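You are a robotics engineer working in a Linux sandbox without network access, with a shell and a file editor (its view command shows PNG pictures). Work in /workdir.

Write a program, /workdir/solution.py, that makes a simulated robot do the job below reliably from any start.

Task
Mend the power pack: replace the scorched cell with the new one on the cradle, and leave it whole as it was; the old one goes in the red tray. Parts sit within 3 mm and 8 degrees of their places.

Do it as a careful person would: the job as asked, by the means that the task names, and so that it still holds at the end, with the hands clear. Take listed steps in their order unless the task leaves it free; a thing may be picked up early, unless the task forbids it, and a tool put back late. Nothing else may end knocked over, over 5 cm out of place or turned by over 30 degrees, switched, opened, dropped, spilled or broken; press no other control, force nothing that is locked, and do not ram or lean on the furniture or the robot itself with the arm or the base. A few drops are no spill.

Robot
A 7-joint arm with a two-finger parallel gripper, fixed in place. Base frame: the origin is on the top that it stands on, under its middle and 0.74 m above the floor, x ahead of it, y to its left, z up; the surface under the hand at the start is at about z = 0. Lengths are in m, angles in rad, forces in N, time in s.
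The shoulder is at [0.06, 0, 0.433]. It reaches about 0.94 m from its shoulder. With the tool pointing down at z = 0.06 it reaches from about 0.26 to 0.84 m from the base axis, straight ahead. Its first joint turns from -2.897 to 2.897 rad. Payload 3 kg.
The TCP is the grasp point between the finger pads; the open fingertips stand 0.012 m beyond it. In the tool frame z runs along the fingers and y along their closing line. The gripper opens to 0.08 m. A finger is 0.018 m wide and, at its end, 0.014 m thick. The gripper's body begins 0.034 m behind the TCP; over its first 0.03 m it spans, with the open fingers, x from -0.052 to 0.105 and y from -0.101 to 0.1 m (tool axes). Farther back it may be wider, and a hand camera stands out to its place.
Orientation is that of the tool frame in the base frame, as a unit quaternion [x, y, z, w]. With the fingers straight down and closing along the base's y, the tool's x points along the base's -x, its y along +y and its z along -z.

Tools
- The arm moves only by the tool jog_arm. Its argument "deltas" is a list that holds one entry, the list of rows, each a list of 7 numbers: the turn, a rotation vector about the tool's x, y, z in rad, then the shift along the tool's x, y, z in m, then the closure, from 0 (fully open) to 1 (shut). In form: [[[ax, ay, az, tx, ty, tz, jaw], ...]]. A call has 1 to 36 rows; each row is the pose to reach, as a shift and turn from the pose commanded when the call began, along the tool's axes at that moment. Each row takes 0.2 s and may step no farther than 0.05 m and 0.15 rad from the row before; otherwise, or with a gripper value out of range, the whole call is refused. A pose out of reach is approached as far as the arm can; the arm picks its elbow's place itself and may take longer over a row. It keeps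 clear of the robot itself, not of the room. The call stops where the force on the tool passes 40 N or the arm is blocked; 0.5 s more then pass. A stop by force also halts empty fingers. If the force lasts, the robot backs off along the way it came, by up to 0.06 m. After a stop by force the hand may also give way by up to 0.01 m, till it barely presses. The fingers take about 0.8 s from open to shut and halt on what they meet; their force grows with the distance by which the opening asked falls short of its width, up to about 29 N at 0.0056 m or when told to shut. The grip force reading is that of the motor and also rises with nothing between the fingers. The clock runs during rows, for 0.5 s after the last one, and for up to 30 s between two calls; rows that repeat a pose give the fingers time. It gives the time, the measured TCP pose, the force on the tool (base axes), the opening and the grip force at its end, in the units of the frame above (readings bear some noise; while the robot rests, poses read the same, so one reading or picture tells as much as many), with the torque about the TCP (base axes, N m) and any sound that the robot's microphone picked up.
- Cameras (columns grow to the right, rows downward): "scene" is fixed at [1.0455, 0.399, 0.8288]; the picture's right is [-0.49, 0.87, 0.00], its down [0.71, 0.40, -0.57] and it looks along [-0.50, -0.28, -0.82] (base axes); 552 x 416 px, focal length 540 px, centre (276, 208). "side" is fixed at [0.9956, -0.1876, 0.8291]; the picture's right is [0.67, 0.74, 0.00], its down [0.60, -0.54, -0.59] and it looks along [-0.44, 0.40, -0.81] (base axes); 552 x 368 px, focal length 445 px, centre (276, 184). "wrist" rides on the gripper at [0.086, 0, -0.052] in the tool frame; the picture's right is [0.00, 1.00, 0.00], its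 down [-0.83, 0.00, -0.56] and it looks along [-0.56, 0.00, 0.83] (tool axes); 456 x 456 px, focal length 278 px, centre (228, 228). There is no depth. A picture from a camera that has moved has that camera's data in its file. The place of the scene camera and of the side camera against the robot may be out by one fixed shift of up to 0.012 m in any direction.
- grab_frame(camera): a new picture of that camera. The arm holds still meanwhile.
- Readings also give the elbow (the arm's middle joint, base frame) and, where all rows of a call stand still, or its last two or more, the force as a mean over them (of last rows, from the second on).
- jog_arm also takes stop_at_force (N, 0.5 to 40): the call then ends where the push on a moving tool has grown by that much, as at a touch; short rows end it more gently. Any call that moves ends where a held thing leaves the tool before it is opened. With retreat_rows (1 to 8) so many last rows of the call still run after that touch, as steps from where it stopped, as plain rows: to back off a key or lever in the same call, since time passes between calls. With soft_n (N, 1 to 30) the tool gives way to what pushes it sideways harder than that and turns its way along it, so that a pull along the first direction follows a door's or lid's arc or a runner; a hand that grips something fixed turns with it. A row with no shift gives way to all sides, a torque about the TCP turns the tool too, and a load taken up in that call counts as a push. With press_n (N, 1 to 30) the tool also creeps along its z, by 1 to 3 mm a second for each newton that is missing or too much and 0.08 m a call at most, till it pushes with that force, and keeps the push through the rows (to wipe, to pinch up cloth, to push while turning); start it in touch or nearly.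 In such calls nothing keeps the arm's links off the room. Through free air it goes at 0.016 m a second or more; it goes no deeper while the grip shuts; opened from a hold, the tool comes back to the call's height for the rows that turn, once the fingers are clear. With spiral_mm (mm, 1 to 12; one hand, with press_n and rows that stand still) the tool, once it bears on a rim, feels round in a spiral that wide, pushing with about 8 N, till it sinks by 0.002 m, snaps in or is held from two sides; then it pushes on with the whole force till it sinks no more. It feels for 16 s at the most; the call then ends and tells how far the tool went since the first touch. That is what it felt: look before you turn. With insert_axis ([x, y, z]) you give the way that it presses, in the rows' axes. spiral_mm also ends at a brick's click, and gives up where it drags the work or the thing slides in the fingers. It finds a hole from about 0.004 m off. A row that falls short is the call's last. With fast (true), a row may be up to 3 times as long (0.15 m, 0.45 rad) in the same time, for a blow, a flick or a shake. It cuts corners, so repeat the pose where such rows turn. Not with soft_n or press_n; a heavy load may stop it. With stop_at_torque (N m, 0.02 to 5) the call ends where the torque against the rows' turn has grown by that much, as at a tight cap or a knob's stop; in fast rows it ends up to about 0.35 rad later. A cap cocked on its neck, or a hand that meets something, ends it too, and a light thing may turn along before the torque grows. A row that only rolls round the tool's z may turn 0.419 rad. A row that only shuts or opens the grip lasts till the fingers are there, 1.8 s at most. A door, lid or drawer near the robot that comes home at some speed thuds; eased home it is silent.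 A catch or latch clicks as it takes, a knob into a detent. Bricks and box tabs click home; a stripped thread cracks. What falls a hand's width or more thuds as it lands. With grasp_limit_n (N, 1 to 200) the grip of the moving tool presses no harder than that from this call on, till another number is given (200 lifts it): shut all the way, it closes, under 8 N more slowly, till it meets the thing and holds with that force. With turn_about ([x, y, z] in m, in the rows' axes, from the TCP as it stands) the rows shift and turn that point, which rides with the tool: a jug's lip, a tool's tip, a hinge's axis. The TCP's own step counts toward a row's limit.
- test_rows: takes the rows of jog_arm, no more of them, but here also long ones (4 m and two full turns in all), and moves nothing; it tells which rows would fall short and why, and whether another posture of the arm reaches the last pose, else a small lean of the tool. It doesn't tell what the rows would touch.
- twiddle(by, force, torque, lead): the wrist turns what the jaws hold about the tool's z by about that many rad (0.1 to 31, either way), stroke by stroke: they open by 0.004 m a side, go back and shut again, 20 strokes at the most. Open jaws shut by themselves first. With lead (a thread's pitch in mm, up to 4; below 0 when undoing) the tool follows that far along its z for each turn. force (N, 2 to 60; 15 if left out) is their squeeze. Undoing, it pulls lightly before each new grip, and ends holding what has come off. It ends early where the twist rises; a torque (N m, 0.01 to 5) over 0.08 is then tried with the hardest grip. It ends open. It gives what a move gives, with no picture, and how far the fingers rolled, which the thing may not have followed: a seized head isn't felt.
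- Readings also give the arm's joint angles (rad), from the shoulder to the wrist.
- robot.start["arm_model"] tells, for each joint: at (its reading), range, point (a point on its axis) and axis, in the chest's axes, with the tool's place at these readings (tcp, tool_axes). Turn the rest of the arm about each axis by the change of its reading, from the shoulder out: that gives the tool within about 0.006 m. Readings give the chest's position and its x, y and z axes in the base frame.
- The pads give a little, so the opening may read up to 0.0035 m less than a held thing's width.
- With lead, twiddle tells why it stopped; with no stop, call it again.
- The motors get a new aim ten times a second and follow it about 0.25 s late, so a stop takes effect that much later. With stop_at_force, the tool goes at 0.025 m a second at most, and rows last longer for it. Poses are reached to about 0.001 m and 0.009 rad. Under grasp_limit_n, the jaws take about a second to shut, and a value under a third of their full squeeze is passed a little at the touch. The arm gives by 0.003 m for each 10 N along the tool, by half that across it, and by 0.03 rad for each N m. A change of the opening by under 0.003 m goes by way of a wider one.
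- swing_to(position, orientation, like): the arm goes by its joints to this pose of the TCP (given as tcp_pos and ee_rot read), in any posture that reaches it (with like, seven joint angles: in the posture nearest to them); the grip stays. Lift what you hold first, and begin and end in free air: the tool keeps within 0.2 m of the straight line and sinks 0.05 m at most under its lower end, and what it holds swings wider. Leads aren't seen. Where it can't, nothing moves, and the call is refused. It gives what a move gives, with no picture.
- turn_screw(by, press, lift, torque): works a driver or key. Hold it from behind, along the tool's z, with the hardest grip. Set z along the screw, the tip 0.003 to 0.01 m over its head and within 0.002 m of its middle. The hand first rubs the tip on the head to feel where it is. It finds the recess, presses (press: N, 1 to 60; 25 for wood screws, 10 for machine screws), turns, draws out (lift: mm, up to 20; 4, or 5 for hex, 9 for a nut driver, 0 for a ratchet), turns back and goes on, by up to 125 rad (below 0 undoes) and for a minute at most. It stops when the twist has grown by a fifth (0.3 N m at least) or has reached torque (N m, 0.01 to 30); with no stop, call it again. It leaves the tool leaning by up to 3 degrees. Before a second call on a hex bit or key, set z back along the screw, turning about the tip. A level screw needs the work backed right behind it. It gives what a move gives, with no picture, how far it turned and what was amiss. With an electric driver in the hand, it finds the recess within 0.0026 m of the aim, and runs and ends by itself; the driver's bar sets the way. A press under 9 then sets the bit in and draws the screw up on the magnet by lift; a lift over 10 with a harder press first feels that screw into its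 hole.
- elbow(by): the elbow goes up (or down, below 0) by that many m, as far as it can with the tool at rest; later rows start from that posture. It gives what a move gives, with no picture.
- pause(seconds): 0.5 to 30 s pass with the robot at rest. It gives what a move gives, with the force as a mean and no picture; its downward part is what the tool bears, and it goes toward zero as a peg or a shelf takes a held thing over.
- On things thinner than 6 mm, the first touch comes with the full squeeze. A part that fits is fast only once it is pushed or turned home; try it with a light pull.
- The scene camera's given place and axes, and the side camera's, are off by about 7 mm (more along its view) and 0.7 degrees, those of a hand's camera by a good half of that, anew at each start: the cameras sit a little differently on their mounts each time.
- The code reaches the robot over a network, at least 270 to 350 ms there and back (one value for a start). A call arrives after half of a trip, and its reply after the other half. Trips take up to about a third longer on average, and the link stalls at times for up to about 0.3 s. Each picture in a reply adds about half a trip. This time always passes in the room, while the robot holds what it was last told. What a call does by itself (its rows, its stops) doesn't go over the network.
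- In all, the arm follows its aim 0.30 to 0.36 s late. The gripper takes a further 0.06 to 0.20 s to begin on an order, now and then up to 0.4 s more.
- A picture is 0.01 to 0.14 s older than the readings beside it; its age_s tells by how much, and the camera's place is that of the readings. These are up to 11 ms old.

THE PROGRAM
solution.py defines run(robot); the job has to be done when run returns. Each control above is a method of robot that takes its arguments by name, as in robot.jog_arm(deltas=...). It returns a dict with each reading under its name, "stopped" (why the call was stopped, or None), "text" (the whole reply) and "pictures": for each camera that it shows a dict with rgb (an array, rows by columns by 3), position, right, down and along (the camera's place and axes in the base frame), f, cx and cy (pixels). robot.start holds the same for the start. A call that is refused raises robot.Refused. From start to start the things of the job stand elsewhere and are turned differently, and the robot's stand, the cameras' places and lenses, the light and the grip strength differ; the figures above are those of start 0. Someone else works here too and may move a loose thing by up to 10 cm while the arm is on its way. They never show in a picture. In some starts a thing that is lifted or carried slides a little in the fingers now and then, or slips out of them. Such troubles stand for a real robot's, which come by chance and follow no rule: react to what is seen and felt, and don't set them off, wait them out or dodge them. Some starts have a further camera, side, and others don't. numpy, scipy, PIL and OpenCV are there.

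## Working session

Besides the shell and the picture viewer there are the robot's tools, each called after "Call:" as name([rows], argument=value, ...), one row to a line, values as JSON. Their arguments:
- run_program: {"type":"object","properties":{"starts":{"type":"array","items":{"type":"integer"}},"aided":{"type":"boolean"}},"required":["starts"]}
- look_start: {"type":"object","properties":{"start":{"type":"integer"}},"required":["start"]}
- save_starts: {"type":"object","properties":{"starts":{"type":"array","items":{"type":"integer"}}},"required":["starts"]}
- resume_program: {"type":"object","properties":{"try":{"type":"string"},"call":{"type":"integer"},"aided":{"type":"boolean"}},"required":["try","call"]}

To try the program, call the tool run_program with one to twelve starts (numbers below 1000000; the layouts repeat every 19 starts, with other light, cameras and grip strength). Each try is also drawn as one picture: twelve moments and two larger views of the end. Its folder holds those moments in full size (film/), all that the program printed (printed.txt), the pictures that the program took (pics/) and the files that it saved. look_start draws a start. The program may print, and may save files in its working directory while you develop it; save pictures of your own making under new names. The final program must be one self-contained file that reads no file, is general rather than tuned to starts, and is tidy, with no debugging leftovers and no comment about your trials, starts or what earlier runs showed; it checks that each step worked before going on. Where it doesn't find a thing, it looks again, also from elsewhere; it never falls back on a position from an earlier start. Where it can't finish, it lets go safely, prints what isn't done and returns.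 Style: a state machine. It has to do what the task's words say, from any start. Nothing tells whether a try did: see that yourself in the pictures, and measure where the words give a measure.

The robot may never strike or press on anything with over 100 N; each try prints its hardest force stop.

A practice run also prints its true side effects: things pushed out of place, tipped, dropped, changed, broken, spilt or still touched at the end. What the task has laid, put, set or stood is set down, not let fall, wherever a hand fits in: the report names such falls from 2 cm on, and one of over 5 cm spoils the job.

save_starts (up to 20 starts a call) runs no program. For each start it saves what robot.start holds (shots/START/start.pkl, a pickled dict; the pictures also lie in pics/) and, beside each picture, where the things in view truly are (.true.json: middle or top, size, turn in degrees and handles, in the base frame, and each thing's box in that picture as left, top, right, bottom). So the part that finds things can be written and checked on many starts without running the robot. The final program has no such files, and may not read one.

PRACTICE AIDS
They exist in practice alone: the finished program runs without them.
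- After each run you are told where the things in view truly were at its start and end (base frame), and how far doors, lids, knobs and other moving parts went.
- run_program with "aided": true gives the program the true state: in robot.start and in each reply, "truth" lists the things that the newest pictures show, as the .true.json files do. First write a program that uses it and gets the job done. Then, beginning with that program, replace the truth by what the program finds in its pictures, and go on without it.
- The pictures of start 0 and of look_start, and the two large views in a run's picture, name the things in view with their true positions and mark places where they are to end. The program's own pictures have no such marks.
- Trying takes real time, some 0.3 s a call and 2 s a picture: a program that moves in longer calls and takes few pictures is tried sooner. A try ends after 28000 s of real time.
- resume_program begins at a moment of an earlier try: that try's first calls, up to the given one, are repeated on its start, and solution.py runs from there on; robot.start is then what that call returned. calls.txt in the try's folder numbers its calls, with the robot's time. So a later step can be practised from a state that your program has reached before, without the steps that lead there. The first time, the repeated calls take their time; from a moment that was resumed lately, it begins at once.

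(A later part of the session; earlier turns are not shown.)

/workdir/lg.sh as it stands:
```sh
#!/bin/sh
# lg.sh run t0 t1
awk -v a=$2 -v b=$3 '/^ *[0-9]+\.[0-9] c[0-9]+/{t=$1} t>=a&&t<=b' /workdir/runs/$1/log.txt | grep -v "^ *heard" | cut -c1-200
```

```bash
cd /workdir && ls runs | tail -15 && ./lg.sh 022_start32 0 330 | tail -90
```

```text
019_start5
020_start5
021_start12
022_start0
022_start15
022_start18
022_start23
022_start25
022_start26
022_start27
022_start28
022_start29
022_start3
022_start32
022_start5
  79.0 c37 lift clip aside
      fit#14 0.88 moved[0.2 0.3 1.0 0.4 -9.8 0.2] (-107.6 0.4 55.0 | -0 -12 5) true-est[0.3 0.3 -1.2 yaw -0.3 tilt 0]
  82.0 c40 carry clip aside
  88.9 c41 set_down clip aside
      fit#15 0.66 moved[0.1 0.0 -0.1 -0.2 -6.8 -0.2] (-50.6 -239.4 32.3 | -3 -11 4) true-est[0.1 -0.3 -1.4 yaw -0.2 tilt 0]
      touch 3 at -0.4 -0.5 12.7 from goal
  94.9 c45 locate clip aside
      fit#16 0.84 moved[-0.9 0.1 0.0 0.0 0.0 -1.2] (105.6 0.1 26.5 | 0 0 -1) true-est[-0.0 0.1 0.3 yaw 0.1 tilt 0]
  99.2 c47 grasp clip aside
      held 0.5 -0.0 -7.9 -0.0 2.6 0.0 w 0.0283
 106.7 c50 lift clip aside
      fit#17 0.87 moved[0.2 0.2 0.9 -0.1 -14.4 0.6] (105.7 0.8 54.4 | 1 -17 -3) true-est[-0.1 -0.6 -0.6 yaw 0.2 tilt 0]
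 109.6 c53 carry clip aside
 113.8 c54 set_down clip aside
      fit#18 0.47 moved[0.0 0.0 -0.0 -0.5 -12.7 -0.1] (50.5 -89.7 31.9 | 3 -11 5) true-est[0.0 -0.6 -1.1 yaw -0.2 tilt 1]
      touch 3 at -0.4 -0.2 13.0 from goal
 119.4 c58 locate retainer aside
      fit#19 0.83 moved[0.1 -0.0 0.0 0.0 0.0 -0.6] (0.1 -0.0 31.5 | 0 0 -1) true-est[-0.6 0.1 1.3 yaw 0.1 tilt 0]
 122.3 c60 grasp retainer aside
      held 0.2 -0.0 -8.1 -0.0 2.6 0.0 w 0.0233
 129.6 c63 lift retainer aside
      fit#20 0.67 moved[1.3 0.4 1.7 -3.0 3.9 0.7] (1.8 1.1 45.2 | -3 5 -2) true-est[-1.5 -0.3 -0.4 yaw 0.2 tilt 0]
 131.0 c65 carry retainer aside
 137.6 c66 set_down retainer aside
      fit#21 0.69 moved[-2.8 0.2 -1.6 -2.1 22.1 2.7] (-192.4 -99.9 24.3 | -12 19 1) true-est[1.1 -0.5 0.5 yaw -0.0 tilt 1]
      touch 3 at -1.1 -0.1 12.7 from goal
 143.7 c70 inspect_cells scorched cell tray
 150.7 c74 locate scorched cell tray
      fit#24 0.85 moved[-0.1 -0.2 0.0 0.0 0.0 -1.0] (-35.6 -0.2 24.0 | 0 0 -1) true-est[-0.2 0.3 -0.2 yaw 0.1 tilt 0]
 154.8 c76 grasp scorched cell tray
      held -0.4 -0.0 -7.3 -0.0 3.4 -0.0 w 0.0172
 163.0 c79 lift scorched cell tray
      fit#25 0.93 moved[0.0 0.2 1.3 0.1 1.8 1.3] (-36.0 0.0 50.3 | 3 1 -2) true-est[-0.5 -0.6 -1.5 yaw 0.1 tilt 1]
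 164.5 c81 carry scorched cell tray
      test_rows short None
 170.3 c82 set_down scorched cell tray
      fit#26 0.92 moved[-0.7 0.0 -0.6 0.1 0.6 -0.1] (-304.8 -0.2 36.3 | -2 -4 96) true-est[0.3 0.0 -0.4 yaw 0.6 tilt 1]
      touch 3 at -0.8 -0.0 12.6 from goal
 176.1 c86 identify scorched cell tray
      fit#29 0.90 moved[1.0 2.3 -16.4 0.0 -12.6 -2.4] (-304.0 2.3 15.0 | 1 -13 94) true-est[0.2 -0.3 -2.1 yaw -0.3 tilt 15]
      fit#29 0.76 moved[0.8 -2.4 -16.4 -0.0 16.8 -2.3] (-305.8 2.2 15.0 | 26 1 -3048) true-est[-2.0 0.3 -2.2 yaw 179.7 tilt 15]
 188.1 c92 read_polarity new cell seat
 193.4 c94 identify new cell seat
      fit#33 0.95 moved[8.8 1.4 0.7 0.0 4.6 26.4] (50.3 -217.2 10.1 | -5 3 2141) true-est[-0.6 -0.0 -1.2 yaw 0.4 tilt 0]
      fit#33 0.76 moved[-6.8 -1.5 0.4 0.0 21.1 18.9] (51.2 -219.0 9.8 | 11 19 -1008) true-est[-1.5 0.2 -0.9 yaw -179.2 tilt 0]
 207.1 c100 locate new cell seat
      fit#34 0.94 moved[0.1 0.0 0.0 0.0 0.0 -1.5] (50.2 -217.2 9.4 | 0 0 2139) true-est[-0.6 -0.1 -0.5 yaw 0.5 tilt 0]
 216.5 c103 grasp new cell seat
      held 0.3 -0.0 -7.9 -0.0 5.7 -0.0 w 0.0171
 224.5 c106 lift new cell seat
      fit#35 0.91 moved[-0.8 0.3 0.3 -0.0 7.8 -2.2] (49.8 -217.7 49.5 | -7 8 2137) true-est[0.5 -0.5 -0.6 yaw 0.6 tilt 1]
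 226.2 c108 carry new cell seat
 233.4 c110 insert new cell seat
      fit#36 0.90 moved[1.0 0.0 0.8 0.1 -4.2 -0.1] (-33.5 0.4 49.2 | -1 -4 -5) true-est[-0.9 -0.3 -1.3 yaw 0.3 tilt 1]
      touch 8 at -0.6 -0.6 5.5 from goal
 240.3 c115 verify new cell seat
      fit#37 0.89 moved[0.5 0.3 1.7 -0.0 -5.7 -0.3] (-34.2 0.3 25.7 | -0 -6 -0) true-est[-1.6 -0.3 -1.8 yaw 0.1 tilt 7]
 242.5 c117 locate retainer seat
      fit#38 0.82 moved[1.5 -0.7 0.0 0.0 0.0 -5.4] (-189.8 -100.8 4.5 | 0 0 -3) true-est[-0.8 -0.4 1.3 yaw 0.2 tilt 0]
 246.2 c119 grasp retainer seat
      held -0.2 -0.0 -8.4 0.0 1.8 -0.0 w 0.0232
 254.3 c122 lift retainer seat
      fit#39 0.72 moved[0.9 0.6 0.8 -3.2 -10.6 -2.4] (-189.0 -100.4 25.4 | -6 -11 -5) true-est[-1.6 -0.7 1.5 yaw 0.3 tilt 0]
 255.8 c124 carry retainer seat
 260.8 c125 insert retainer seat
      fit#40 0.71 moved[-0.6 -0.1 1.5 -2.7 14.8 1.9] (-1.2 -0.4 45.7 | -1 10 -3) true-est[-0.6 -0.9 -0.8 yaw 0.2 tilt 1]
      touch 8 at -0.2 -0.2 5.8 from goal
 267.1 c130 verify retainer seat
      fit#41 0.86 moved[0.6 -0.2 2.7 -0.0 -2.0 -2.5] (0.6 -0.2 34.2 | -0 -2 -2) true-est[-1.7 -0.4 -1.4 yaw 0.2 tilt 0]
      fit#41 0.71 moved[-1.7 0.3 -0.3 0.0 0.0 0.5] (-1.2 0.1 40.7 | 0 0 -2) true-est[0.0 -0.7 -7.8 yaw 0.1 tilt 0]
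 269.8 c132 locate clip seat
      fit#42 0.75 moved[0.7 -0.4 0.0 0.0 0.0 2.7] (50.3 -90.6 11.5 | 0 0 7) true-est[-0.4 0.9 -0.6 yaw -0.4 tilt 0]
 275.8 c134 grasp clip seat
      held 0.4 -0.0 -7.3 -2.6 -2.6 1570.8 w 0.0167
 283.4 c137 lift clip seat
      fit#43 0.52 moved[0.3 1.3 0.7 5.5 0.4 -0.5] (50.6 -89.5 32.0 | 6 -3 10) true-est[-0.1 -0.8 -1.1 yaw -0.5 tilt 1]
 286.3 c140 carry clip seat
 289.3 c141 set_down clip aside
      fit#44 0.53 moved[0.3 0.8 0.9 2.2 0.5 -0.6] (40.4 -99.7 32.6 | -1 6 1) true-est[-0.4 0.2 -0.7 yaw -0.0 tilt 1]
      touch 3 at 0.4 -0.7 11.8 from goal
 295.1 c145 identify clip seat
      fit#47 0.79 moved[-0.4 0.5 0.6 6.4 73.4 -6.8] (38.8 -99.9 12.1 | 7 73 -13) true-est[1.1 0.4 -1.3 yaw 0.8 tilt 0]
      fit#47 0.77 moved[-0.1 0.5 0.5 13.1 60.0 -519.7] (38.9 -100.0 12.0 | -3 61 -2) true-est[1.0 0.5 -1.2 yaw 0.2 tilt 0]
      fit#47 0.80 moved[0.4 -0.6 0.5 -15.2 -41.1 517.8] (39.2 -99.7 12.0 | 55 -39 3129) true-est[-0.7 -0.1 -1.1 yaw -179.3 tilt 0]
      fit#47 0.79 moved[0.4 -0.5 0.6 -6.4 -73.3 -6.8] (38.8 -99.9 12.1 | 115 -10 3127) true-est[-1.1 -0.4 -1.3 yaw -179.2 tilt 0]
      fit#47 0.78 moved[0.1 -0.7 0.6 -25.6 -67.3 -529.6] (38.8 -99.9 12.1 | 111 -12 3127) true-est[-1.1 -0.4 -1.3 yaw -179.3 tilt 0]
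      fit#47 0.60 moved[-2.8 3.6 -0.4 233.5 128.6 449.2] (38.7 -95.9 11.1 | 257 63 -77) true-est[1.5 -3.6 -0.2 yaw 4.0 tilt 0]
      fit#47 0.63 moved[4.5 4.3 -2.2 33.8 -514.7 -235.6] (36.5 -96.3 10.2 | 232 -2122 2062) true-est[-3.5 3.3 0.7 yaw -179.4 tilt 0]
 311.4 c152 locate clip seat
      fit#48 0.77 moved[-0.2 0.7 0.0 0.0 0.0 4.1] (39.4 -100.4 11.5 | 0 0 3134) true-est[-0.6 -0.8 -0.6 yaw -179.5 tilt 0]
```

```bash
cd /workdir && ./lg.sh 022_start32 0 80; ls runs/022_start32 runs/022_start32/film; ./lg.sh 022_start32 311 370
```

```text
   0.0 c0 survey  
      fit#4 0.67 moved[-3.4 -13.5 0.0 0.0 0.0 29.6]  true-est[4.2 7.2 31.8 yaw -0.2 tilt 0]
  15.2 c9 calibrate  
      fit#9 0.86 moved[4.0 6.6 0.0 0.0 0.0 -4.2] (4.0 6.6 0.0 | 0 0 -4) true-est[0.2 0.6 31.8 yaw -0.0 tilt 0] mount -3.1 -2.0 -0.0 -0.5 -7.9 2.3
      fit#9 0.85 moved[0.7 0.6 0.0 0.0 0.0 -0.8] (4.7 7.3 0.0 | 0 0 -5) true-est[-0.5 -0.0 31.8 yaw 0.0 tilt 0] mount -3.5 -2.3 -1.1 -0.7 -8.3 4.1
      fit#9 0.86 moved[4.8 7.2 0.0 0.0 0.0 -4.3] (4.8 7.2 0.0 | 0 0 -4) true-est[-0.5 0.1 31.8 yaw -0.0 tilt 0] mount -3.6 -2.6 -0.8 -1.3 -8.1 3.6
      fit#9 0.85 moved[-0.0 0.1 0.0 0.0 0.0 -0.6] (4.7 7.3 0.0 | 0 0 -5) true-est[-0.5 0.0 31.8 yaw 0.0 tilt 0] mount -3.5 -2.4 -1.1 -0.8 -8.2 4.1
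      fit#9 0.85 moved[4.0 6.7 0.0 0.0 0.0 -3.9] (4.0 6.7 0.0 | 0 0 -4) true-est[0.2 0.6 31.8 yaw -0.0 tilt 0] mount -3.1 -1.8 -0.2 0.4 -7.7 1.8
      fit#9 0.85 moved[0.7 0.6 0.0 0.0 0.0 -1.0] (4.7 7.3 0.0 | 0 0 -5) true-est[-0.5 -0.0 31.8 yaw 0.0 tilt 0] mount -3.5 -2.3 -1.0 -0.5 -8.2 4.0
  38.3 c19 take_stock  
      side -1 cell (56.0 -224.0 9.0 | 0 0 2115) true-est[8.2 1.5 -0.2 yaw 1.9 tilt 0] tray (-304.0 -0.0 0.0 | 0 0 0)
  38.3 c19 locate cover aside
      fit#10 0.98 moved[-0.2 0.3 0.0 0.0 0.0 -0.4] (-0.2 0.3 32.0 | 0 0 -0) true-est[-0.4 -0.2 -0.2 yaw 0.1 tilt 0]
  46.7 c21 grasp cover aside
      held 0.2 -0.0 -5.2 -0.0 -0.0 -0.0 w 0.0395
  54.5 c24 lift cover aside
      fit#11 0.99 moved[-0.0 0.3 0.0 -0.1 0.3 -2.0] (0.9 0.6 69.0 | -0 -1 0) true-est[-0.7 0.1 -0.2 yaw 0.0 tilt 0]
  57.4 c27 carry cover aside
  62.0 c28 set_down cover aside
      fit#12 0.98 moved[0.0 -0.0 -0.0 0.0 -0.7 0.1] (-19.7 -160.1 42.3 | -0 -1 0) true-est[0.2 -0.3 -0.5 yaw 0.0 tilt 0]
      touch 3 at -1.1 -0.0 11.8 from goal
  67.9 c32 locate clip aside
      fit#13 0.84 moved[-0.9 0.1 0.0 0.0 0.0 6.2] (-107.4 0.1 26.5 | 0 0 6) true-est[0.1 -0.8 0.3 yaw -0.3 tilt 0]
  71.4 c34 grasp clip aside
      held -0.9 -0.0 -7.2 -0.0 -1.8 0.0 w 0.0284
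  79.0 c37 lift clip aside
      fit#14 0.88 moved[0.2 0.3 1.0 0.4 -9.8 0.2] (-107.6 0.4 55.0 | -0 -12 5) true-est[0.3 0.3 -1.2 yaw -0.3 tilt 0]
runs/022_start32:
calls.txt
film
film.png
log.pkl
log.txt
pics
printed.txt
solution.py

runs/022_start32/film:
00_0s.png
01_62s.png
02_103s.png
03_180s.png
04_261s.png
05_413s.png
06_589s.png
07_895s.png
08_1062s.png
09_1312s.png
10_1537s.png
11_1857s.png
 311.4 c152 locate clip seat
      fit#48 0.77 moved[-0.2 0.7 0.0 0.0 0.0 4.1] (39.4 -100.4 11.5 | 0 0 3134) true-est[-0.6 -0.8 -0.6 yaw -179.5 tilt 0]
 331.1 c155 grasp clip seat
      held 0.3 -0.0 -7.4 0.6 0.6 1570.8 w 0.0169
 338.8 c158 lift clip seat
      fit#49 0.68 moved[0.5 -0.6 1.1 5.8 0.2 -0.6] (39.1 -100.0 33.0 | -4 8 3130) true-est[-0.1 0.3 -1.1 yaw -179.3 tilt 1]
 341.5 c161 carry clip seat
 350.4 c163 set_down clip aside
      fit#50 0.61 moved[0.0 -0.0 0.1 -6.5 -0.1 -0.4] (40.0 -100.0 32.1 | -7 3 3) true-est[-0.0 0.4 -1.2 yaw 179.9 tilt 0]
      touch 3 at -0.2 -0.0 13.1 from goal
 356.0 c167 identify clip seat
      fit#53 0.77 moved[-1.0 0.2 1.2 7.9 64.0 -6.0] (38.9 -99.5 12.7 | 8 64 -2) true-est[1.0 -0.0 -1.8 yaw -179.8 tilt 0]
      fit#53 0.76 moved[-0.8 0.6 1.1 11.6 61.4 -516.0] (38.9 -99.7 12.6 | -5 62 11) true-est[1.0 0.1 -1.7 yaw 179.4 tilt 0]
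      fit#53 0.78 moved[1.0 0.3 1.2 6.2 -62.5 516.4] (38.9 -99.5 12.7 | 96 -16 3137) true-est[-1.0 0.1 -1.8 yaw 0.2 tilt 0]
      fit#53 0.77 moved[1.0 -0.2 1.2 -8.0 -64.3 -6.0] (38.9 -99.5 12.7 | 101 -12 3138) true-est[-1.0 0.0 -1.8 yaw 0.2 tilt 0]
      fit#53 0.76 moved[1.1 -0.8 1.1 -18.7 -84.7 -520.9] (38.6 -99.7 12.6 | -134 -6 -3133) true-est[-1.3 -0.1 -1.7 yaw -0.3 tilt 0]
      fit#53 0.77 moved[-0.9 0.1 1.2 17.1 53.4 509.0] (39.2 -99.3 12.7 | 30 47 -11) true-est[0.8 -0.3 -1.8 yaw -179.4 tilt 0]
```

View /workdir/runs/022_start32/film.png

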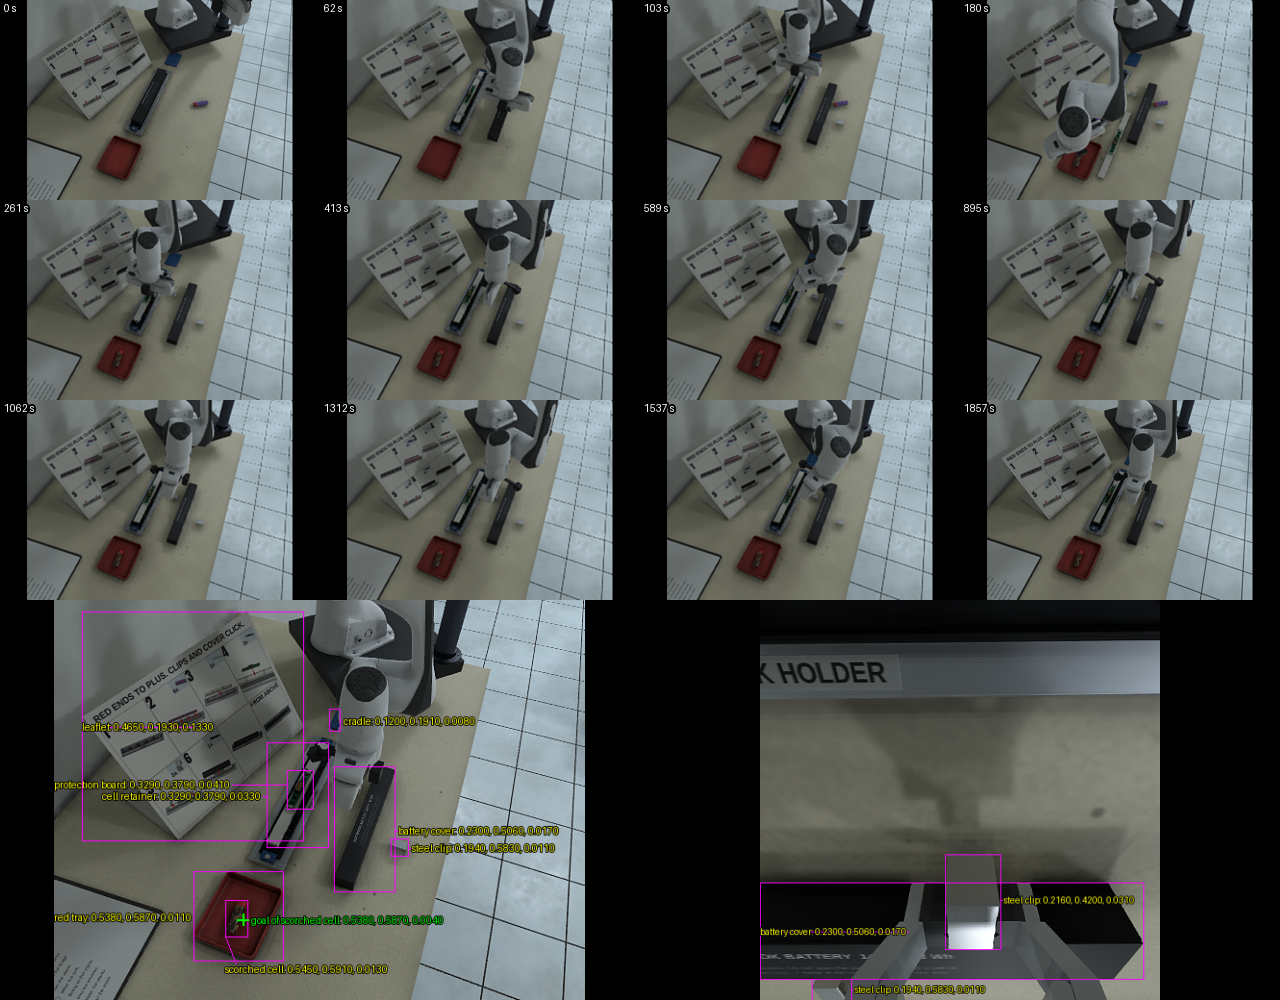

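```bash
cd /workdir && for s in 5 18 25; do echo == $s; grep -E "^ *[0-9.]+ c[0-9]+ (grasp|set_down)|held|NOTE|Setback" runs/022_start$s/log.txt | head -0; awk '/ set_down /{getline n; print $1,$3,$4,$5, substr(n, index(n,"("), 45)} /held/{print "   ", $0} /NOTE|Setback/{print substr($0,1,170)}' runs/022_start$s/log.txt | head -42 | cut -c1-170; done
```

```text
== 5
          held 0.7 -0.0 -5.1 0.0 -2.6 0.0 w 0.04
          STOP call 27 t 58.1: stopped in row 3: the held thing left the tool; the commanded pose is now the measured one w 0.0002
Setback: the part left the fingers.
NOTE cover lies (-0.6 -2.0 33.0 | 0 0 1) tilt 0 [0.016, 0.05] -> next_step true-est[-0.8 -0.4 -0.7 yaw 0.0 tilt 0]
          held -0.7 -0.0 -6.0 3141.6 -0.0 2.2 w 0.0395
111.7 set_down cover aside (-20.6 -199.7 37.7 | -3137 4 -5) true-est[-1.
          held 0.4 -0.0 -7.2 0.0 0.3 0.0 w 0.0283
          STOP call 63 t 136.2: stopped in row 12: the held thing left the tool; the commanded pose is now the measured one w 0.0001
Setback: the part left the fingers.
NOTE clip lies (-67.7 -76.4 11.0 | 0 0 1) tilt 0 [0.0, 0.023] -> next_step true-est[-0.2 0.2 -0.5 yaw 179.7 tilt 0]
          held -0.3 -0.0 -6.8 -0.5 0.0 -3141.6 w 0.0285
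218.3 set_down clip aside (-50.2 -110.7 31.9 | -5 -10 3140) true-est[0.
          held -0.1 -0.0 -6.6 0.0 1.8 -0.0 w 0.0286
243.2 set_down clip aside (50.9 -110.3 30.9 | -2 5 -0) true-est[-0.6 -0
          held 0.3 -0.0 -8.9 -0.0 0.8 0.0 w 0.0232
268.0 set_down retainer aside (-191.5 -149.6 25.8 | 6 0 1) true-est[-2.0 -0
          held -0.1 -0.0 -7.6 -0.0 -4.8 -0.0 w 0.0173
300.3 set_down scorched cell (-309.5 5.4 36.5 | 5 4 -262) true-est[-0.2 0.
          held -0.2 -0.0 -7.5 0.0 -0.4 0.0 w 0.0171
          held 0.2 -0.0 -8.6 -0.0 0.0 0.0 w 0.0232
          held 0.6 -0.0 -7.6 -0.0 -1.9 0.0 w 0.0283
          held -0.4 -0.0 -6.7 2.9 -0.0 3141.6 w 0.0284
472.4 set_down clip aside (-50.2 -118.4 31.9 | 0 -0 3140) true-est[0.6 
          held -0.1 -0.0 -7.7 2.9 -0.0 3141.6 w 0.0285
494.5 set_down clip aside (-49.8 -109.6 31.3 | -4 7 -3135) true-est[0.2
          held 0.5 -0.0 -7.8 2.9 -0.0 3141.6 w 0.0282
516.8 set_down clip aside (-50.2 -129.1 32.2 | -67 -2 3139) true-est[-0
          held -0.8 -0.0 -7.6 -2.9 -2.9 1570.8 w 0.0169
546.6 set_down clip aside (-50.7 -138.9 31.6 | -6 2 3) true-est[-0.7 -0
          held -0.2 -0.0 -7.6 0.8 0.8 1570.8 w 0.0169
607.1 set_down clip aside (-49.7 -140.1 31.2 | -11 1 -4) true-est[-1.0 
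          held -0.2 -0.0 -7.8 5.0 5.0 1570.8 w 0.0167
656.7 set_down clip aside (-49.6 -139.7 32.4 | 5 4 1) true-est[-0.4 0.5
          held -0.5 -0.0 -7.9 -4.4 -4.4 1570.8 w 0.0172
708.3 set_down clip aside (-50.8 -140.1 31.3 | -5 1 3) true-est[-0.6 -0
          held -0.9 -0.0 -7.8 0.6 0.6 1570.8 w 0.0168
770.7 set_down clip aside (-50.6 -139.8 31.8 | -18 3 2) true-est[-0.1 0
          held 0.3 -0.0 -8.2 1.4 1.4 1570.8 w 0.017
831.6 set_down clip aside (-50.6 -140.9 31.6 | -17 6 4) true-est[-0.2 -
          held -0.1 -0.0 -8.0 1.8 1.8 1570.8 w 0.0171
893.0 set_down clip aside (-50.3 -140.4 29.5 | -14 2 -4) true-est[-0.5 
          held -0.1 -0.0 -6.8 -0.6 -0.6 1570.8 w 0.0171
== 18
          held 0.9 -0.0 -6.3 0.0 -2.6 0.0 w 0.0396
62.9 set_down cover aside (-18.8 -200.1 36.2 | -2 -3 -1) true-est[-0.4 
          held 0.9 -0.0 -8.0 -0.0 -1.8 0.0 w 0.0287
87.3 set_down clip aside (-50.4 -130.2 31.9 | 1 -17 -3) true-est[0.8 0
          held -0.6 -0.0 -8.2 -0.0 -1.9 0.0 w 0.0286
112.2 set_down clip aside (10.0 -130.4 30.5 | -1 -11 -4) true-est[0.5 -
          held 0.0 -0.0 -7.2 -0.0 3.4 -0.0 w 0.0232
135.9 set_down retainer aside (-129.5 -89.6 26.6 | -2 14 -0) true-est[-0.7 
          held 0.3 -0.0 -6.9 -0.0 -2.9 -0.0 w 0.0172
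168.2 set_down scorched cell (-300.2 5.4 36.6 | -2 -5 -101) true-est[0.2 0
          held 0.3 -0.0 -7.5 -0.0 0.0 3141.6 w 0.017
          held -0.1 -0.0 -9.1 0.0 -1.5 -0.0 w 0.0235
          held -0.9 -0.0 -7.3 0.0 1.8 -0.0 w 0.0287
NOTE clip lies (17.4 -139.5 11.0 | 0 0 1) tilt 0 [0.0, 0.023] -> next_step true-est[-0.4 -0.1 -0.7 yaw -179.8 tilt 0]
          held -0.3 -0.0 -7.2 3.5 3.5 1570.8 w 0.0171
381.0 set_down clip aside (-49.6 -140.0 33.6 | 1 17 3141) true-est[-0.0
          held -0.3 -0.0 -7.6 -2.7 -2.7 1570.8 w 0.017
438.8 set_down clip aside (-50.1 -139.4 31.1 | -7 1 -5) true-est[-0.2 -
          held 0.3 -0.0 -8.4 -4.4 -4.4 1570.8 w 0.0168
495.9 set_down clip aside (-50.4 -140.6 31.6 | -6 25 3138) true-est[0.6
          held -1.0 -0.0 -8.0 1.5 1.5 1570.8 w 0.0171
547.7 set_down clip aside (-49.8 -141.0 31.5 | -5 10 3139) true-est[0.5
          held 0.2 -0.0 -8.0 -0.6 -0.6 1570.8 w 0.017
604.2 set_down clip aside (-50.3 -139.2 31.0 | -8 1 -5) true-est[-0.0 -
          held -0.1 -0.0 -7.2 -1.4 -1.4 1570.8 w 0.0169
665.6 set_down clip aside (-50.2 -140.3 30.9 | -8 0 3) true-est[-0.1 -1
          held 0.1 -0.0 -7.4 -0.0 0.0 1570.8 w 0.0169
721.6 set_down clip aside (-50.2 -139.8 33.2 | 2 19 3138) true-est[0.2 
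          held 0.2 -0.0 -7.5 0.6 0.6 1570.8 w 0.0171
775.0 set_down clip aside (-50.3 -140.3 31.5 | 4 -18 -3138) true-est[-0
          held 0.6 -0.0 -8.0 1.5 1.5 1570.8 w 0.0171
831.2 set_down clip aside (-50.8 -140.1 31.9 | -10 -1 1) true-est[0.5 -
          held -0.1 -0.0 -8.0 -0.0 0.0 1570.8 w 0.0169
886.6 set_down clip aside (-50.4 -139.7 31.5 | -7 -3 3138) true-est[-0.
          held 0.0 -0.0 -7.5 -2.7 -2.7 1570.8 w 0.0166
934.5 set_down clip aside (-50.2 -141.2 32.1 | -8 -4 3) true-est[-0.1 -
          held -0.6 -0.0 -7.3 1.5 1.5 1570.8 w 0.0169
995.7 set_down clip aside (-50.3 -139.1 31.5 | -6 -4 0) true-est[0.7 -2
          held -0.8 -0.0 -6.9 -3.5 -3.5 1570.8 w 0.0168
1044.7 set_down clip aside (-50.1 -139.7 31.3 | -1 -3 2) true-est[-0.2 -
          held -0.0 -0.0 -7.4 1.5 1.5 1570.8 w 0.0169
1105.2 set_down clip aside (-50.6 -140.2 31.4 | -14 -2 -4) true-est[0.3 
== 25
          held -0.7 -0.0 -5.7 0.0 1.8 -0.0 w 0.0394
65.3 set_down cover aside (-50.3 -198.7 35.6 | -0 -4 -0) true-est[-0.9 
          held -1.1 -0.0 -8.0 -0.0 -4.0 0.0 w 0.0281
91.8 set_down clip aside (-50.5 -130.0 31.2 | -5 -32 -1) true-est[-0.1
          held -0.1 -0.0 -7.0 -0.0 -0.3 0.0 w 0.0283
119.2 set_down clip aside (50.6 -119.3 30.3 | -5 5 1) true-est[-0.1 -0.
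          held 0.2 -0.0 -7.8 0.0 -4.5 -0.0 w 0.0232
142.2 set_down retainer aside (-12.1 -79.7 25.6 | -1 -4 -2) true-est[0.4 -0
          held -1.0 -0.0 -7.2 -0.0 -0.3 0.0 w 0.017
174.2 set_down scorched cell (-289.2 1.5 37.2 | -3 1 -230) true-est[0.2 0.
          held 16.7 -0.0 -7.9 -0.6 0.5 -0.0 w 0.0171
239.4 set_down new cell (-210.1 -99.1 29.9 | 0 -6 -4) true-est[-0.3 -
          held 0.3 -0.0 -7.4 0.0 -0.8 0.0 w 0.0169
          held 0.3 -0.0 -8.5 0.0 0.3 -0.0 w 0.0232
Setback: the fingers did not close on the clip.
NOTE clip lies (-17.9 -97.7 11.0 | 0 0 158) tilt 0 [0.0, 0.023] -> next_step true-est[0.3 0.2 -0.6 yaw 179.9 tilt 0]
          held -0.1 -0.0 -7.9 -0.0 0.0 3141.6 w 0.0281
451.6 set_down clip aside (49.6 -130.6 33.4 | 28 -1 -3140) true-est[-0.
          held -0.1 -0.0 -7.5 0.2 0.2 1570.8 w 0.0166
482.7 set_down clip aside (49.9 -140.3 32.1 | -16 -0 1) true-est[-0.8 -
          held 0.5 -0.0 -7.3 1.2 1.2 1570.8 w 0.0166
538.9 set_down clip aside (49.7 -139.8 31.8 | 6 -34 -3137) true-est[0.6
          held 0.0 -0.0 -8.1 -2.6 -2.6 1570.8 w 0.0166
591.5 set_down clip aside (49.3 -143.6 32.5 | -4 322 -3124) true-est[-0
          held -0.3 -0.0 -7.0 -2.3 -2.3 1570.8 w 0.0168
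638.2 set_down clip aside (48.9 -139.7 32.0 | 3 2 2) true-est[0.2 -1.2 
          held -0.7 -0.0 -8.2 -0.0 0.0 1570.8 w 0.0165
689.6 set_down clip aside (50.2 -139.3 30.5 | -0 3 -5) true-est[-0.5 0.
          held 0.4 -0.0 -7.9 0.8 0.8 1570.8 w 0.0167
753.2 set_down clip aside (50.0 -140.9 32.2 | -6 1 1) true-est[-0.9 0.0
          held -0.4 -0.0 -7.4 -1.5 -1.5 1570.8 w 0.0167
803.1 set_down clip aside (49.5 -139.8 31.9 | 3 2 -1) true-est[0.3 -0.3
          held -0.8 -0.0 -8.4 -0.0 0.0 1570.8 w 0.0165
852.9 set_down clip aside (49.9 -139.8 31.7 | -2 1 -3) true-est[-0.1 -0
          held 0.2 -0.0 -7.3 -1.2 -1.2 1570.8 w 0.0168
904.0 set_down clip aside (50.4 -140.1 31.8 | -0 5 -1) true-est[0.0 -0.
          held -0.3 -0.0 -6.5 0.6 0.6 1570.8 w 0.0168
963.5 set_down clip aside (49.5 -140.5 31.2 | -13 1 -6) true-est[-0.5 -
          held -0.2 -0.0 -7.9 -0.8 -0.8 1570.8 w 0.0168
1013.9 set_down clip aside (49.6 -140.1 32.5 | 4 -1 -2) true-est[0.1 -0.
          held 0.2 -0.0 -8.1 -0.3 -0.3 1570.8 w 0.0169
1070.2 set_down clip aside (50.6 -137.0 29.2 | -6 -359 -3117) true-est[-
```

```bash
cd /workdir && grep -n -E "Setback|STOP|NOTE" runs/022_start3/log.txt runs/022_start23/log.txt | cut -c1-220; echo; awk '/locate retainer seat/{p=1} p' runs/022_start3/log.txt | head -60 | cut -c1-190
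```

```text
runs/022_start3/log.txt:54:      STOP call 70 t 142.4: stopped in row 4: the force on the tool passed its limit at 40 N (the readings are from after the st w 0.0232
runs/022_start3/log.txt:99:Setback: the retainer did not go in.
runs/022_start23/log.txt:78:NOTE new cell lies (-110.7 -127.4 9.0 | 0 0 1937) tilt 8 [-0.001, 0.02] -> next_step true-est[0.9 -0.8 -0.5 yaw 0.6 tilt 8]
runs/022_start23/log.txt:129:Setback: the clip did not go in.
runs/022_start23/log.txt:138:Setback: the clip did not go in.
runs/022_start23/log.txt:160:Setback: the cover did not go in.

 248.3 c122 locate retainer seat
      fit#38 0.83 moved[0.2 0.2 0.0 0.0 0.0 -0.7] (-8.9 -80.2 4.5 | 0 0 2) true-est[-0.1 -0.6 1.6 yaw -0.1 tilt 0]
 252.2 c124 grasp retainer seat
      held 0.3 -0.0 -7.7 0.0 1.8 -0.0 w 0.0231
 263.6 c130 lift retainer seat
      fit#39 0.71 moved[0.1 -0.2 1.1 1.0 -24.1 1.3] (-7.8 -82.2 25.2 | 2 -22 4) true-est[0.1 0.0 0.9 yaw -0.2 tilt 0]
 265.1 c132 carry retainer seat
 268.9 c133 insert retainer seat
      fit#40 0.73 moved[0.9 0.0 1.1 1.5 14.4 -0.2] (0.4 0.7 46.9 | 6 18 -2) true-est[-1.0 0.6 -0.8 yaw 0.2 tilt 1]
      touch 8 at 0.3 -0.8 8.1 from goal
Setback: the retainer did not go in.
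 278.9 c141 recover retainer seat
 278.9 c141 lift retainer seat
      fit#41 0.79 moved[-0.1 -0.0 0.0 1.4 -17.0 -0.3] (-1.5 0.9 50.3 | 6 -9 -2) true-est[-1.2 -0.4 -0.2 yaw 0.1 tilt 0]
 280.3 c143 carry retainer seat
 283.4 c144 insert retainer seat
      fit#42 0.75 moved[-0.7 0.0 0.3 1.8 0.6 0.8] (-1.2 0.1 47.2 | 2 -2 -1) true-est[-0.1 0.4 -1.1 yaw 0.1 tilt 0]
      touch 8 at -0.2 0.3 6.2 from goal
 290.9 c149 verify retainer seat
      fit#43 0.88 moved[0.7 0.1 2.5 -0.0 -5.1 -2.8] (0.7 0.1 34.0 | -0 -5 -3) true-est[-1.3 -0.3 -0.9 yaw 0.2 tilt 0]
      fit#43 0.76 moved[-1.6 -0.1 1.1 0.0 0.0 0.4] (-0.9 -0.0 42.1 | 0 0 -2) true-est[0.2 -0.1 -9.0 yaw 0.2 tilt 0]
 293.6 c151 locate clip seat
      fit#44 0.75 moved[0.0 0.2 0.0 0.0 0.0 1.9] (49.8 -119.5 11.5 | 0 0 2) true-est[-0.1 -0.1 -0.4 yaw -0.1 tilt 0]
 297.8 c153 grasp clip seat
      held 0.1 -0.0 -8.3 -0.0 -1.8 -0.0 w 0.0286
 307.2 c157 lift clip seat
      fit#45 0.56 moved[-0.3 0.1 1.5 -0.5 -12.0 -0.1] (49.6 -120.0 32.2 | -0 -10 2) true-est[0.7 -0.4 -1.1 yaw -0.1 tilt 0]
 310.1 c160 carry clip seat
 314.3 c161 insert clip seat
      fit#46 0.87 moved[0.1 -0.0 0.0 -0.9 -3.5 -0.0] (104.5 0.1 51.9 | -7 -5 -4) true-est[0.9 -0.2 -1.8 yaw 0.2 tilt 1]
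      fit#46 0.90 moved[-0.6 -0.0 2.2 10.8 -0.0 0.6] (0.1 0.1 33.7 | 11 -0 -2) true-est[-0.8 -0.2 -0.5 yaw 0.2 tilt 0]
      heard snap
      touch 8 at -0.6 0.1 5.6 from goal
 335.2 c177 verify clip seat
      fit#47 0.83 moved[1.1 -0.1 2.1 -0.0 1.2 -1.3] (107.6 -0.1 28.6 | -0 1 -1) true-est[-0.8 -0.0 -1.5 yaw 0.1 tilt 0]
 337.5 c179 locate clip seat
      fit#48 0.75 moved[0.3 -0.1 0.0 0.0 0.0 -1.1] (-50.4 -119.2 11.5 | 0 0 -5) true-est[0.3 0.2 -0.4 yaw 0.3 tilt 0]
 341.9 c181 grasp clip seat
      held 0.6 -0.0 -7.4 -0.0 -0.0 -0.0 w 0.0284
 353.5 c187 lift clip seat
      fit#49 0.53 moved[-0.4 0.1 1.6 0.1 -12.5 0.3] (-50.4 -120.7 33.9 | 1 -10 -4) true-est[0.3 0.3 -1.8 yaw 0.2 tilt 0]
 356.4 c190 carry clip seat
 360.6 c191 insert clip seat
      fit#50 0.73 moved[-0.5 0.1 1.6 -0.6 -9.2 0.1] (-106.2 1.3 53.9 | 0 -7 -4) true-est[0.9 -0.2 -1.8 yaw 0.3 tilt 0]
      fit#50 0.75 moved[0.6 -0.0 2.6 59.1 -0.0 -1.5] (1.4 0.1 34.1 | 59 -0 -4) true-est[-2.0 -0.3 -1.0 yaw 0.3 tilt 0]
      heard snap
      touch 8 at -0.3 0.1 5.7 from goal
 375.1 c202 verify clip seat
      fit#51 0.85 moved[0.4 -0.2 1.8 -0.0 -1.3 2.4] (-106.1 -0.2 28.3 | -0 -1 2) true-est[-0.6 -0.0 -1.2 yaw -0.1 tilt 0]
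 377.5 c204 locate cover seat
      fit#52 1.00 moved[0.4 0.2 0.0 0.0 0.0 -2.2] (-39.2 -200.5 17.0 | 0 0 0) true-est[-0.2 0.2 0.1 yaw 0.0 tilt 0]
 382.0 c206 grasp cover seat
      held -0.1 -0.0 -5.7 -0.0 2.3 -0.0 w 0.0395
 392.8 c211 lift cover seat
      fit#53 1.00 moved[-0.0 0.1 1.0 -0.0 -9.5 -0.5] (-39.0 -199.7 37.0 | 6 -6 1) true-est[0.3 0.1 -0.9 yaw -0.0 tilt 0]
 395.7 c214 carry cover seat
 400.8 c215 insert cover seat
      fit#54 1.00 moved[0.0 -0.1 0.1 0.0 1.3 0.8] (-0.6 -0.4 68.6 | -0 3 -5) true-est[-0.1 0.2 -1.5 yaw 0.3 tilt 1]
      heard snap
      touch 8 at 0.2 0.0 5.0 from goal
```

```bash
cd /workdir && awk '/locate new cell seat/{p=1} p' runs/022_start23/log.txt | grep -v -E " (carry|lift) " | head -90 | cut -c1-170; grep -A8 calibrate runs/022_start23/log.txt | cut -c1-220
```

```text
 263.0 c125 locate new cell seat
      fit#43 0.93 moved[0.7 -1.5 0.0 0.0 0.0 2.9] (-108.4 -126.4 9.4 | 0 0 1930) true-est[0.3 0.8 -0.5 yaw 0.4 tilt 8]
 273.5 c128 grasp new cell seat
      held -0.5 -0.0 -7.0 -0.0 -0.0 -0.0 w 0.0176
      fit#44 0.91 moved[-1.0 -1.0 -0.8 0.0 11.0 -1.6] (-106.4 -127.3 27.9 | -11 7 1933) true-est[1.3 1.0 -0.0 yaw 0.3 tilt 6]
 288.7 c134 insert new cell seat
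      fit#45 0.88 moved[1.2 -0.0 0.8 -0.0 -14.2 -1.6] (-33.4 0.4 49.4 | 4 -14 -5) true-est[-0.1 1.2 -0.5 yaw 0.3 tilt 6]
      touch 8 at -0.2 -0.1 4.4 from goal
 297.0 c140 verify new cell seat
      fit#46 0.83 moved[0.8 0.1 1.8 -0.0 -8.7 2.3] (-33.9 0.1 25.8 | -0 -9 2) true-est[-1.0 1.5 -1.9 yaw -0.1 tilt 7]
 299.3 c142 locate retainer seat
      fit#47 0.80 moved[-0.8 0.3 0.0 0.0 0.0 -1.4] (-11.7 -79.1 4.5 | 0 0 0) true-est[0.1 0.7 1.4 yaw -0.0 tilt 0]
 303.1 c144 grasp retainer seat
      held -0.3 -0.0 -8.4 -0.0 0.0 0.0 w 0.0236
      fit#48 0.73 moved[0.8 -0.8 -0.2 0.2 -15.2 -3.1] (-10.4 -80.2 23.6 | 1 -15 -4) true-est[-1.2 0.4 2.4 yaw 0.2 tilt 0]
 316.3 c150 insert retainer seat
      fit#49 0.72 moved[-0.6 -0.2 2.1 -0.7 23.6 2.7] (-1.1 -0.7 46.1 | 2 20 -1) true-est[-0.6 1.5 -0.2 yaw 0.0 tilt 1]
      touch 8 at 0.9 -0.9 5.3 from goal
 328.1 c159 verify retainer seat
      fit#50 0.87 moved[1.5 -0.5 2.4 -0.0 -0.8 -0.5] (1.5 -0.5 33.9 | -0 -1 -1) true-est[-1.1 0.6 -1.0 yaw 0.0 tilt 0]
      fit#50 0.68 moved[-1.2 0.3 -0.4 0.0 0.0 1.9] (0.4 -0.2 40.6 | 0 0 1) true-est[0.1 0.4 -7.7 yaw -0.1 tilt 0]
 330.8 c161 locate clip seat
      fit#51 0.72 moved[1.5 0.1 0.0 0.0 0.0 -4.8] (51.0 -140.5 11.5 | 0 0 -8) true-est[-0.4 1.3 -0.6 yaw -0.5 tilt 0]
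 335.1 c163 grasp clip seat
      held 0.8 -0.0 -6.1 0.0 3.7 0.0 w 0.0285
      fit#52 0.44 moved[-1.6 -0.8 -0.3 -0.0 5.5 0.1] (49.7 -140.6 31.3 | -1 5 -8) true-est[0.9 1.4 0.6 yaw -0.5 tilt 0]
 350.2 c170 insert clip seat
      fit#53 0.83 moved[-1.9 -0.8 -0.3 -0.5 -11.6 0.4] (104.1 -2.1 54.8 | -2 -10 -6) true-est[1.0 0.8 0.1 yaw 0.3 tilt 0]
      fit#53 0.88 moved[0.1 -0.1 1.4 7.1 0.0 -0.4] (1.6 -0.6 32.9 | 7 -0 -1) true-est[-1.1 0.8 0.1 yaw 0.1 tilt 0]
      heard snap
      touch 8 at -0.4 0.3 3.7 from goal
 365.9 c182 verify clip seat
      fit#54 0.74 moved[2.7 -0.3 2.0 0.0 3.8 2.9] (109.2 -0.3 28.5 | 0 4 3) true-est[-2.0 1.1 -1.6 yaw -0.2 tilt 0]
 368.2 c184 locate clip seat
      fit#55 0.72 moved[2.4 -0.4 0.0 0.0 0.0 4.8] (-48.4 -141.1 11.5 | 0 0 1) true-est[-0.7 1.2 -0.6 yaw -0.1 tilt 0]
 372.8 c186 grasp clip seat
      held -0.4 -0.0 -7.4 -0.0 3.4 0.0 w 0.0288
      fit#56 0.49 moved[-1.3 -0.8 -0.4 -0.8 -23.4 -0.4] (-49.5 -141.3 31.5 | 1 -25 -3) true-est[1.1 0.7 0.4 yaw 0.2 tilt 0]
 388.1 c193 insert clip seat
      fit#57 0.79 moved[-1.8 -0.8 -0.5 -1.1 -2.9 0.1] (-108.8 -0.7 53.5 | 1 -4 -2) true-est[1.7 0.8 0.4 yaw 0.1 tilt 0]
      fit#57 0.86 moved[-0.1 -0.2 1.4 -78.3 -0.0 1.7] (1.4 -0.8 32.9 | -78 0 1) true-est[-1.0 0.9 0.0 yaw -0.1 tilt 0]
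      touch 4 at -0.9 -0.9 7.8 from goal
Setback: the clip did not go in.
 396.6 c200 recover clip seat
      fit#58 0.78 moved[0.5 -0.0 0.5 0.1 -15.4 0.1] (-105.8 -0.1 58.3 | 8 -15 6) true-est[0.9 0.9 -0.4 yaw -0.3 tilt 1]
 402.6 c204 insert clip seat
      fit#59 0.77 moved[0.9 -0.2 0.5 -0.1 3.0 0.2] (-105.7 0.3 54.0 | 2 -5 -3) true-est[0.1 1.2 -0.1 yaw 0.2 tilt 1]
      fit#59 0.83 moved[-0.7 -1.0 1.9 -145.9 -0.0 0.3] (0.8 -1.6 33.4 | -146 0 -0) true-est[-0.4 1.7 -0.5 yaw 0.0 tilt 0]
      touch 8 at 0.4 -0.0 5.3 from goal
Setback: the clip did not go in.
 420.3 c218 recover clip seat
      fit#60 0.74 moved[-0.4 0.0 -0.2 -0.7 -7.9 0.2] (-107.6 0.9 58.0 | 1 -14 -1) true-est[0.5 0.6 -0.1 yaw 0.1 tilt 0]
 426.3 c222 insert clip seat
      fit#61 0.73 moved[-0.3 0.1 -0.3 -0.4 23.2 0.5] (-106.9 0.0 53.1 | 3 22 -1) true-est[1.2 1.5 -0.2 yaw 0.1 tilt 1]
      fit#61 0.86 moved[-0.3 -0.4 1.3 -94.0 -0.0 -0.4] (1.2 -0.9 32.8 | -94 0 -1) true-est[-0.8 1.0 0.1 yaw 0.1 tilt 0]
      heard snap
      touch 8 at -0.3 0.1 3.9 from goal
 444.3 c236 verify clip seat
      fit#62 0.80 moved[2.2 -0.0 1.6 -0.0 3.1 3.4] (-104.3 -0.0 28.1 | -0 3 3) true-est[-1.4 1.5 -1.2 yaw -0.2 tilt 0]
 446.7 c238 locate cover seat
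      fit#63 1.00 moved[-0.2 -0.1 0.0 0.0 0.0 1.1] (-20.5 -260.5 17.0 | 0 0 -1) true-est[0.5 1.1 -0.1 yaw 0.0 tilt 0]
 451.4 c240 grasp cover seat
      held -0.3 -0.0 -6.1 -0.0 0.8 -0.0 w 0.0398
      fit#64 0.93 moved[0.0 -1.0 -1.0 0.3 0.8 -4.0] (-21.5 -261.5 37.8 | 2 0 -1) true-est[-0.0 0.7 0.1 yaw 0.1 tilt 0]
 469.2 c248 insert cover seat
      fit#65 0.92 moved[-0.0 -0.0 0.2 0.0 2.3 0.2] (0.1 -1.5 69.5 | 1 3 -5) true-est[-0.4 0.9 0.4 yaw 0.3 tilt 0]
      touch 8 at 0.4 0.1 4.2 from goal
Setback: the cover did not go in.
 475.5 c252 recover cover seat
      fit#66 0.91 moved[-0.0 -0.0 0.1 -0.0 4.5 0.7] (-0.6 -0.1 73.0 | 0 6 3) true-est[0.3 0.9 0.9 yaw -0.2 tilt 0]
 481.4 c256 insert cover seat
      fit#67 0.91 moved[0.0 0.0 -0.0 -0.0 -0.5 -0.3] (-0.8 -0.2 68.4 | -1 -6 -5) true-est[0.6 1.0 0.5 yaw 0.3 tilt 1]
      heard snap
      touch 8 at 0.3 0.1 3.8 from goal
 494.0 c265 verify cover seat
      fit#68 0.99 moved[0.4 0.2 -0.5 0.0 14.6 1.8] (0.4 0.2 31.5 | 0 15 2) true-est[0.1 1.3 1.4 yaw -0.1 tilt 0]
 496.7 c267 finish cover seat
The pack is mended.
END t 499.0 calls 268 pics 68 setbacks 3
  15.2 c9 calibrate  
      fit#9 0.81 moved[-3.8 -0.9 0.0 0.0 0.0 13.7] (-3.8 -0.9 0.0 | 0 0 14) true-est[1.0 0.9 32.0 yaw 0.0 tilt 0] mount 3.8 1.6 -6.3 -5.8 -2.3 -3.8
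      fit#9 0.81 moved[-0.0 -0.0 0.0 0.0 0.0 -0.0] (-3.9 -0.9 0.0 | 0 0 14) true-est[1.0 0.9 32.0 yaw 0.0 tilt 0] mount 3.8 1.5 -6.2 -6.1 -2.4 -3.8
      fit#9 0.81 moved[-2.6 -0.1 0.0 0.0 0.0 13.1] (-2.6 -0.1 0.0 | 0 0 13) true-est[-0.3 -0.0 32.0 yaw 0.0 tilt 0] mount 2.9 1.4 -8.2 -4.7 -2.3 -2.9
      fit#9 0.81 moved[-0.0 0.0 0.0 0.0 0.0 -0.1] (-2.6 -0.0 0.0 | 0 0 13) true-est[-0.2 -0.0 32.0 yaw 0.0 tilt 0] mount 2.9 1.5 -8.2 -4.5 -2.3 -2.7
      fit#9 0.75 moved[-6.3 2.2 0.0 0.0 0.0 13.6] (-6.3 2.2 0.0 | 0 0 14) true-est[3.4 -2.3 32.0 yaw 0.0 tilt 0] mount 0.6 3.8 -4.3 -5.0 -2.3 -3.6
      fit#9 0.81 moved[2.3 -3.1 0.0 0.0 0.0 0.0] (-3.9 -0.9 0.0 | 0 0 14) true-est[1.0 0.8 32.0 yaw 0.0 tilt 0] mount 3.7 1.6 -6.2 -5.6 -2.2 -3.7
  38.2 c19 take_stock  
      side -1 cell (-108.0 -184.0 9.0 | 0 0 2256) true-est[3.5 1.6 0.0 yaw -2.2 tilt 0] tray (-300.0 4.0 0.0 | 0 0 -0)
```

```bash
cd /workdir && sed -n 40,66p runs/022_start3/log.txt | cut -c1-220; sed -n 66,73p runs/022_start3/calls.txt | cut -c1-400; cat runs/022_start3/printed.txt | head -20
```

```text
      fit#17 0.83 moved[0.7 0.1 1.6 -0.7 -1.1 0.4] (108.0 0.8 55.3 | -3 -2 -3) true-est[0.9 -0.1 -1.2 yaw 0.2 tilt 0]
 111.5 c54 carry clip aside
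 115.8 c55 set_down clip aside
      fit#18 0.55 moved[0.1 0.0 -0.0 -0.6 -4.4 -0.1] (50.3 -119.6 31.3 | -3 -7 -4) true-est[0.8 -0.0 -1.2 yaw 0.2 tilt 0]
      touch 3 at -0.3 0.3 13.6 from goal
 122.0 c59 locate retainer aside
      fit#19 0.86 moved[0.5 0.1 0.0 0.0 0.0 0.4] (0.5 0.1 31.5 | 0 0 0) true-est[-0.4 0.4 1.6 yaw 0.0 tilt 0]
 125.1 c61 grasp retainer aside
      held 0.5 -0.0 -7.8 -0.0 -3.7 -0.0 w 0.0232
 134.2 c65 lift retainer aside
      fit#20 0.77 moved[0.9 -0.1 2.2 1.6 -7.1 -0.9] (0.9 0.8 45.8 | 5 -6 3) true-est[-1.5 0.4 -0.7 yaw -0.1 tilt 0]
 135.7 c67 carry retainer aside
 139.6 c68 set_down retainer aside
      fit#21 0.75 moved[-1.0 0.0 -1.1 1.2 -15.0 -0.3] (-10.3 -79.5 25.9 | 2 -13 1) true-est[-0.2 0.1 1.2 yaw -0.0 tilt 1]
      STOP call 70 t 142.4: stopped in row 4: the force on the tool passed its limit at 40 N (the readings are from after the st w 0.0232
      touch 3 at 0.7 -0.4 13.4 from goal
 145.7 c72 inspect_cells scorched cell tray
 152.2 c76 locate scorched cell tray
      fit#24 0.85 moved[-0.4 0.1 0.0 0.0 0.0 -4.0] (-35.9 0.1 24.0 | 0 0 -4) true-est[-0.1 -0.2 0.1 yaw 0.3 tilt 0]
 156.7 c78 grasp scorched cell tray
      held -0.3 -0.0 -8.7 -0.0 2.3 -0.0 w 0.0173
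 164.9 c81 lift scorched cell tray
      fit#25 0.93 moved[0.7 0.2 2.0 0.0 -9.6 5.0] (-35.9 1.1 50.3 | 5 -6 1) true-est[-0.1 0.2 -2.2 yaw -0.0 tilt 0]
 166.6 c83 carry scorched cell tray
      test_rows short None
 172.4 c84 set_down scorched cell tray
      fit#26 0.95 moved[-0.5 -0.0 -0.4 0.1 0.7 1.6] (-292.6 0.7 35.6 | -0 -2 -227) true-est[0.5 0.5 -0.5 yaw 0.0 tilt 0]
66 135.7 s jog_arm
67 136.0 s grab_frame
68 139.6 s jog_arm
69 140.0 s grab_frame
70 142.4 s jog_arm
71 144.3 s jog_arm
72 145.7 s jog_arm
73 148.7 s jog_arm
279 Setback: the retainer did not go in.
419 The pack is mended.
419 END t 418.6 calls 227 pics 55 setbacks 1
```

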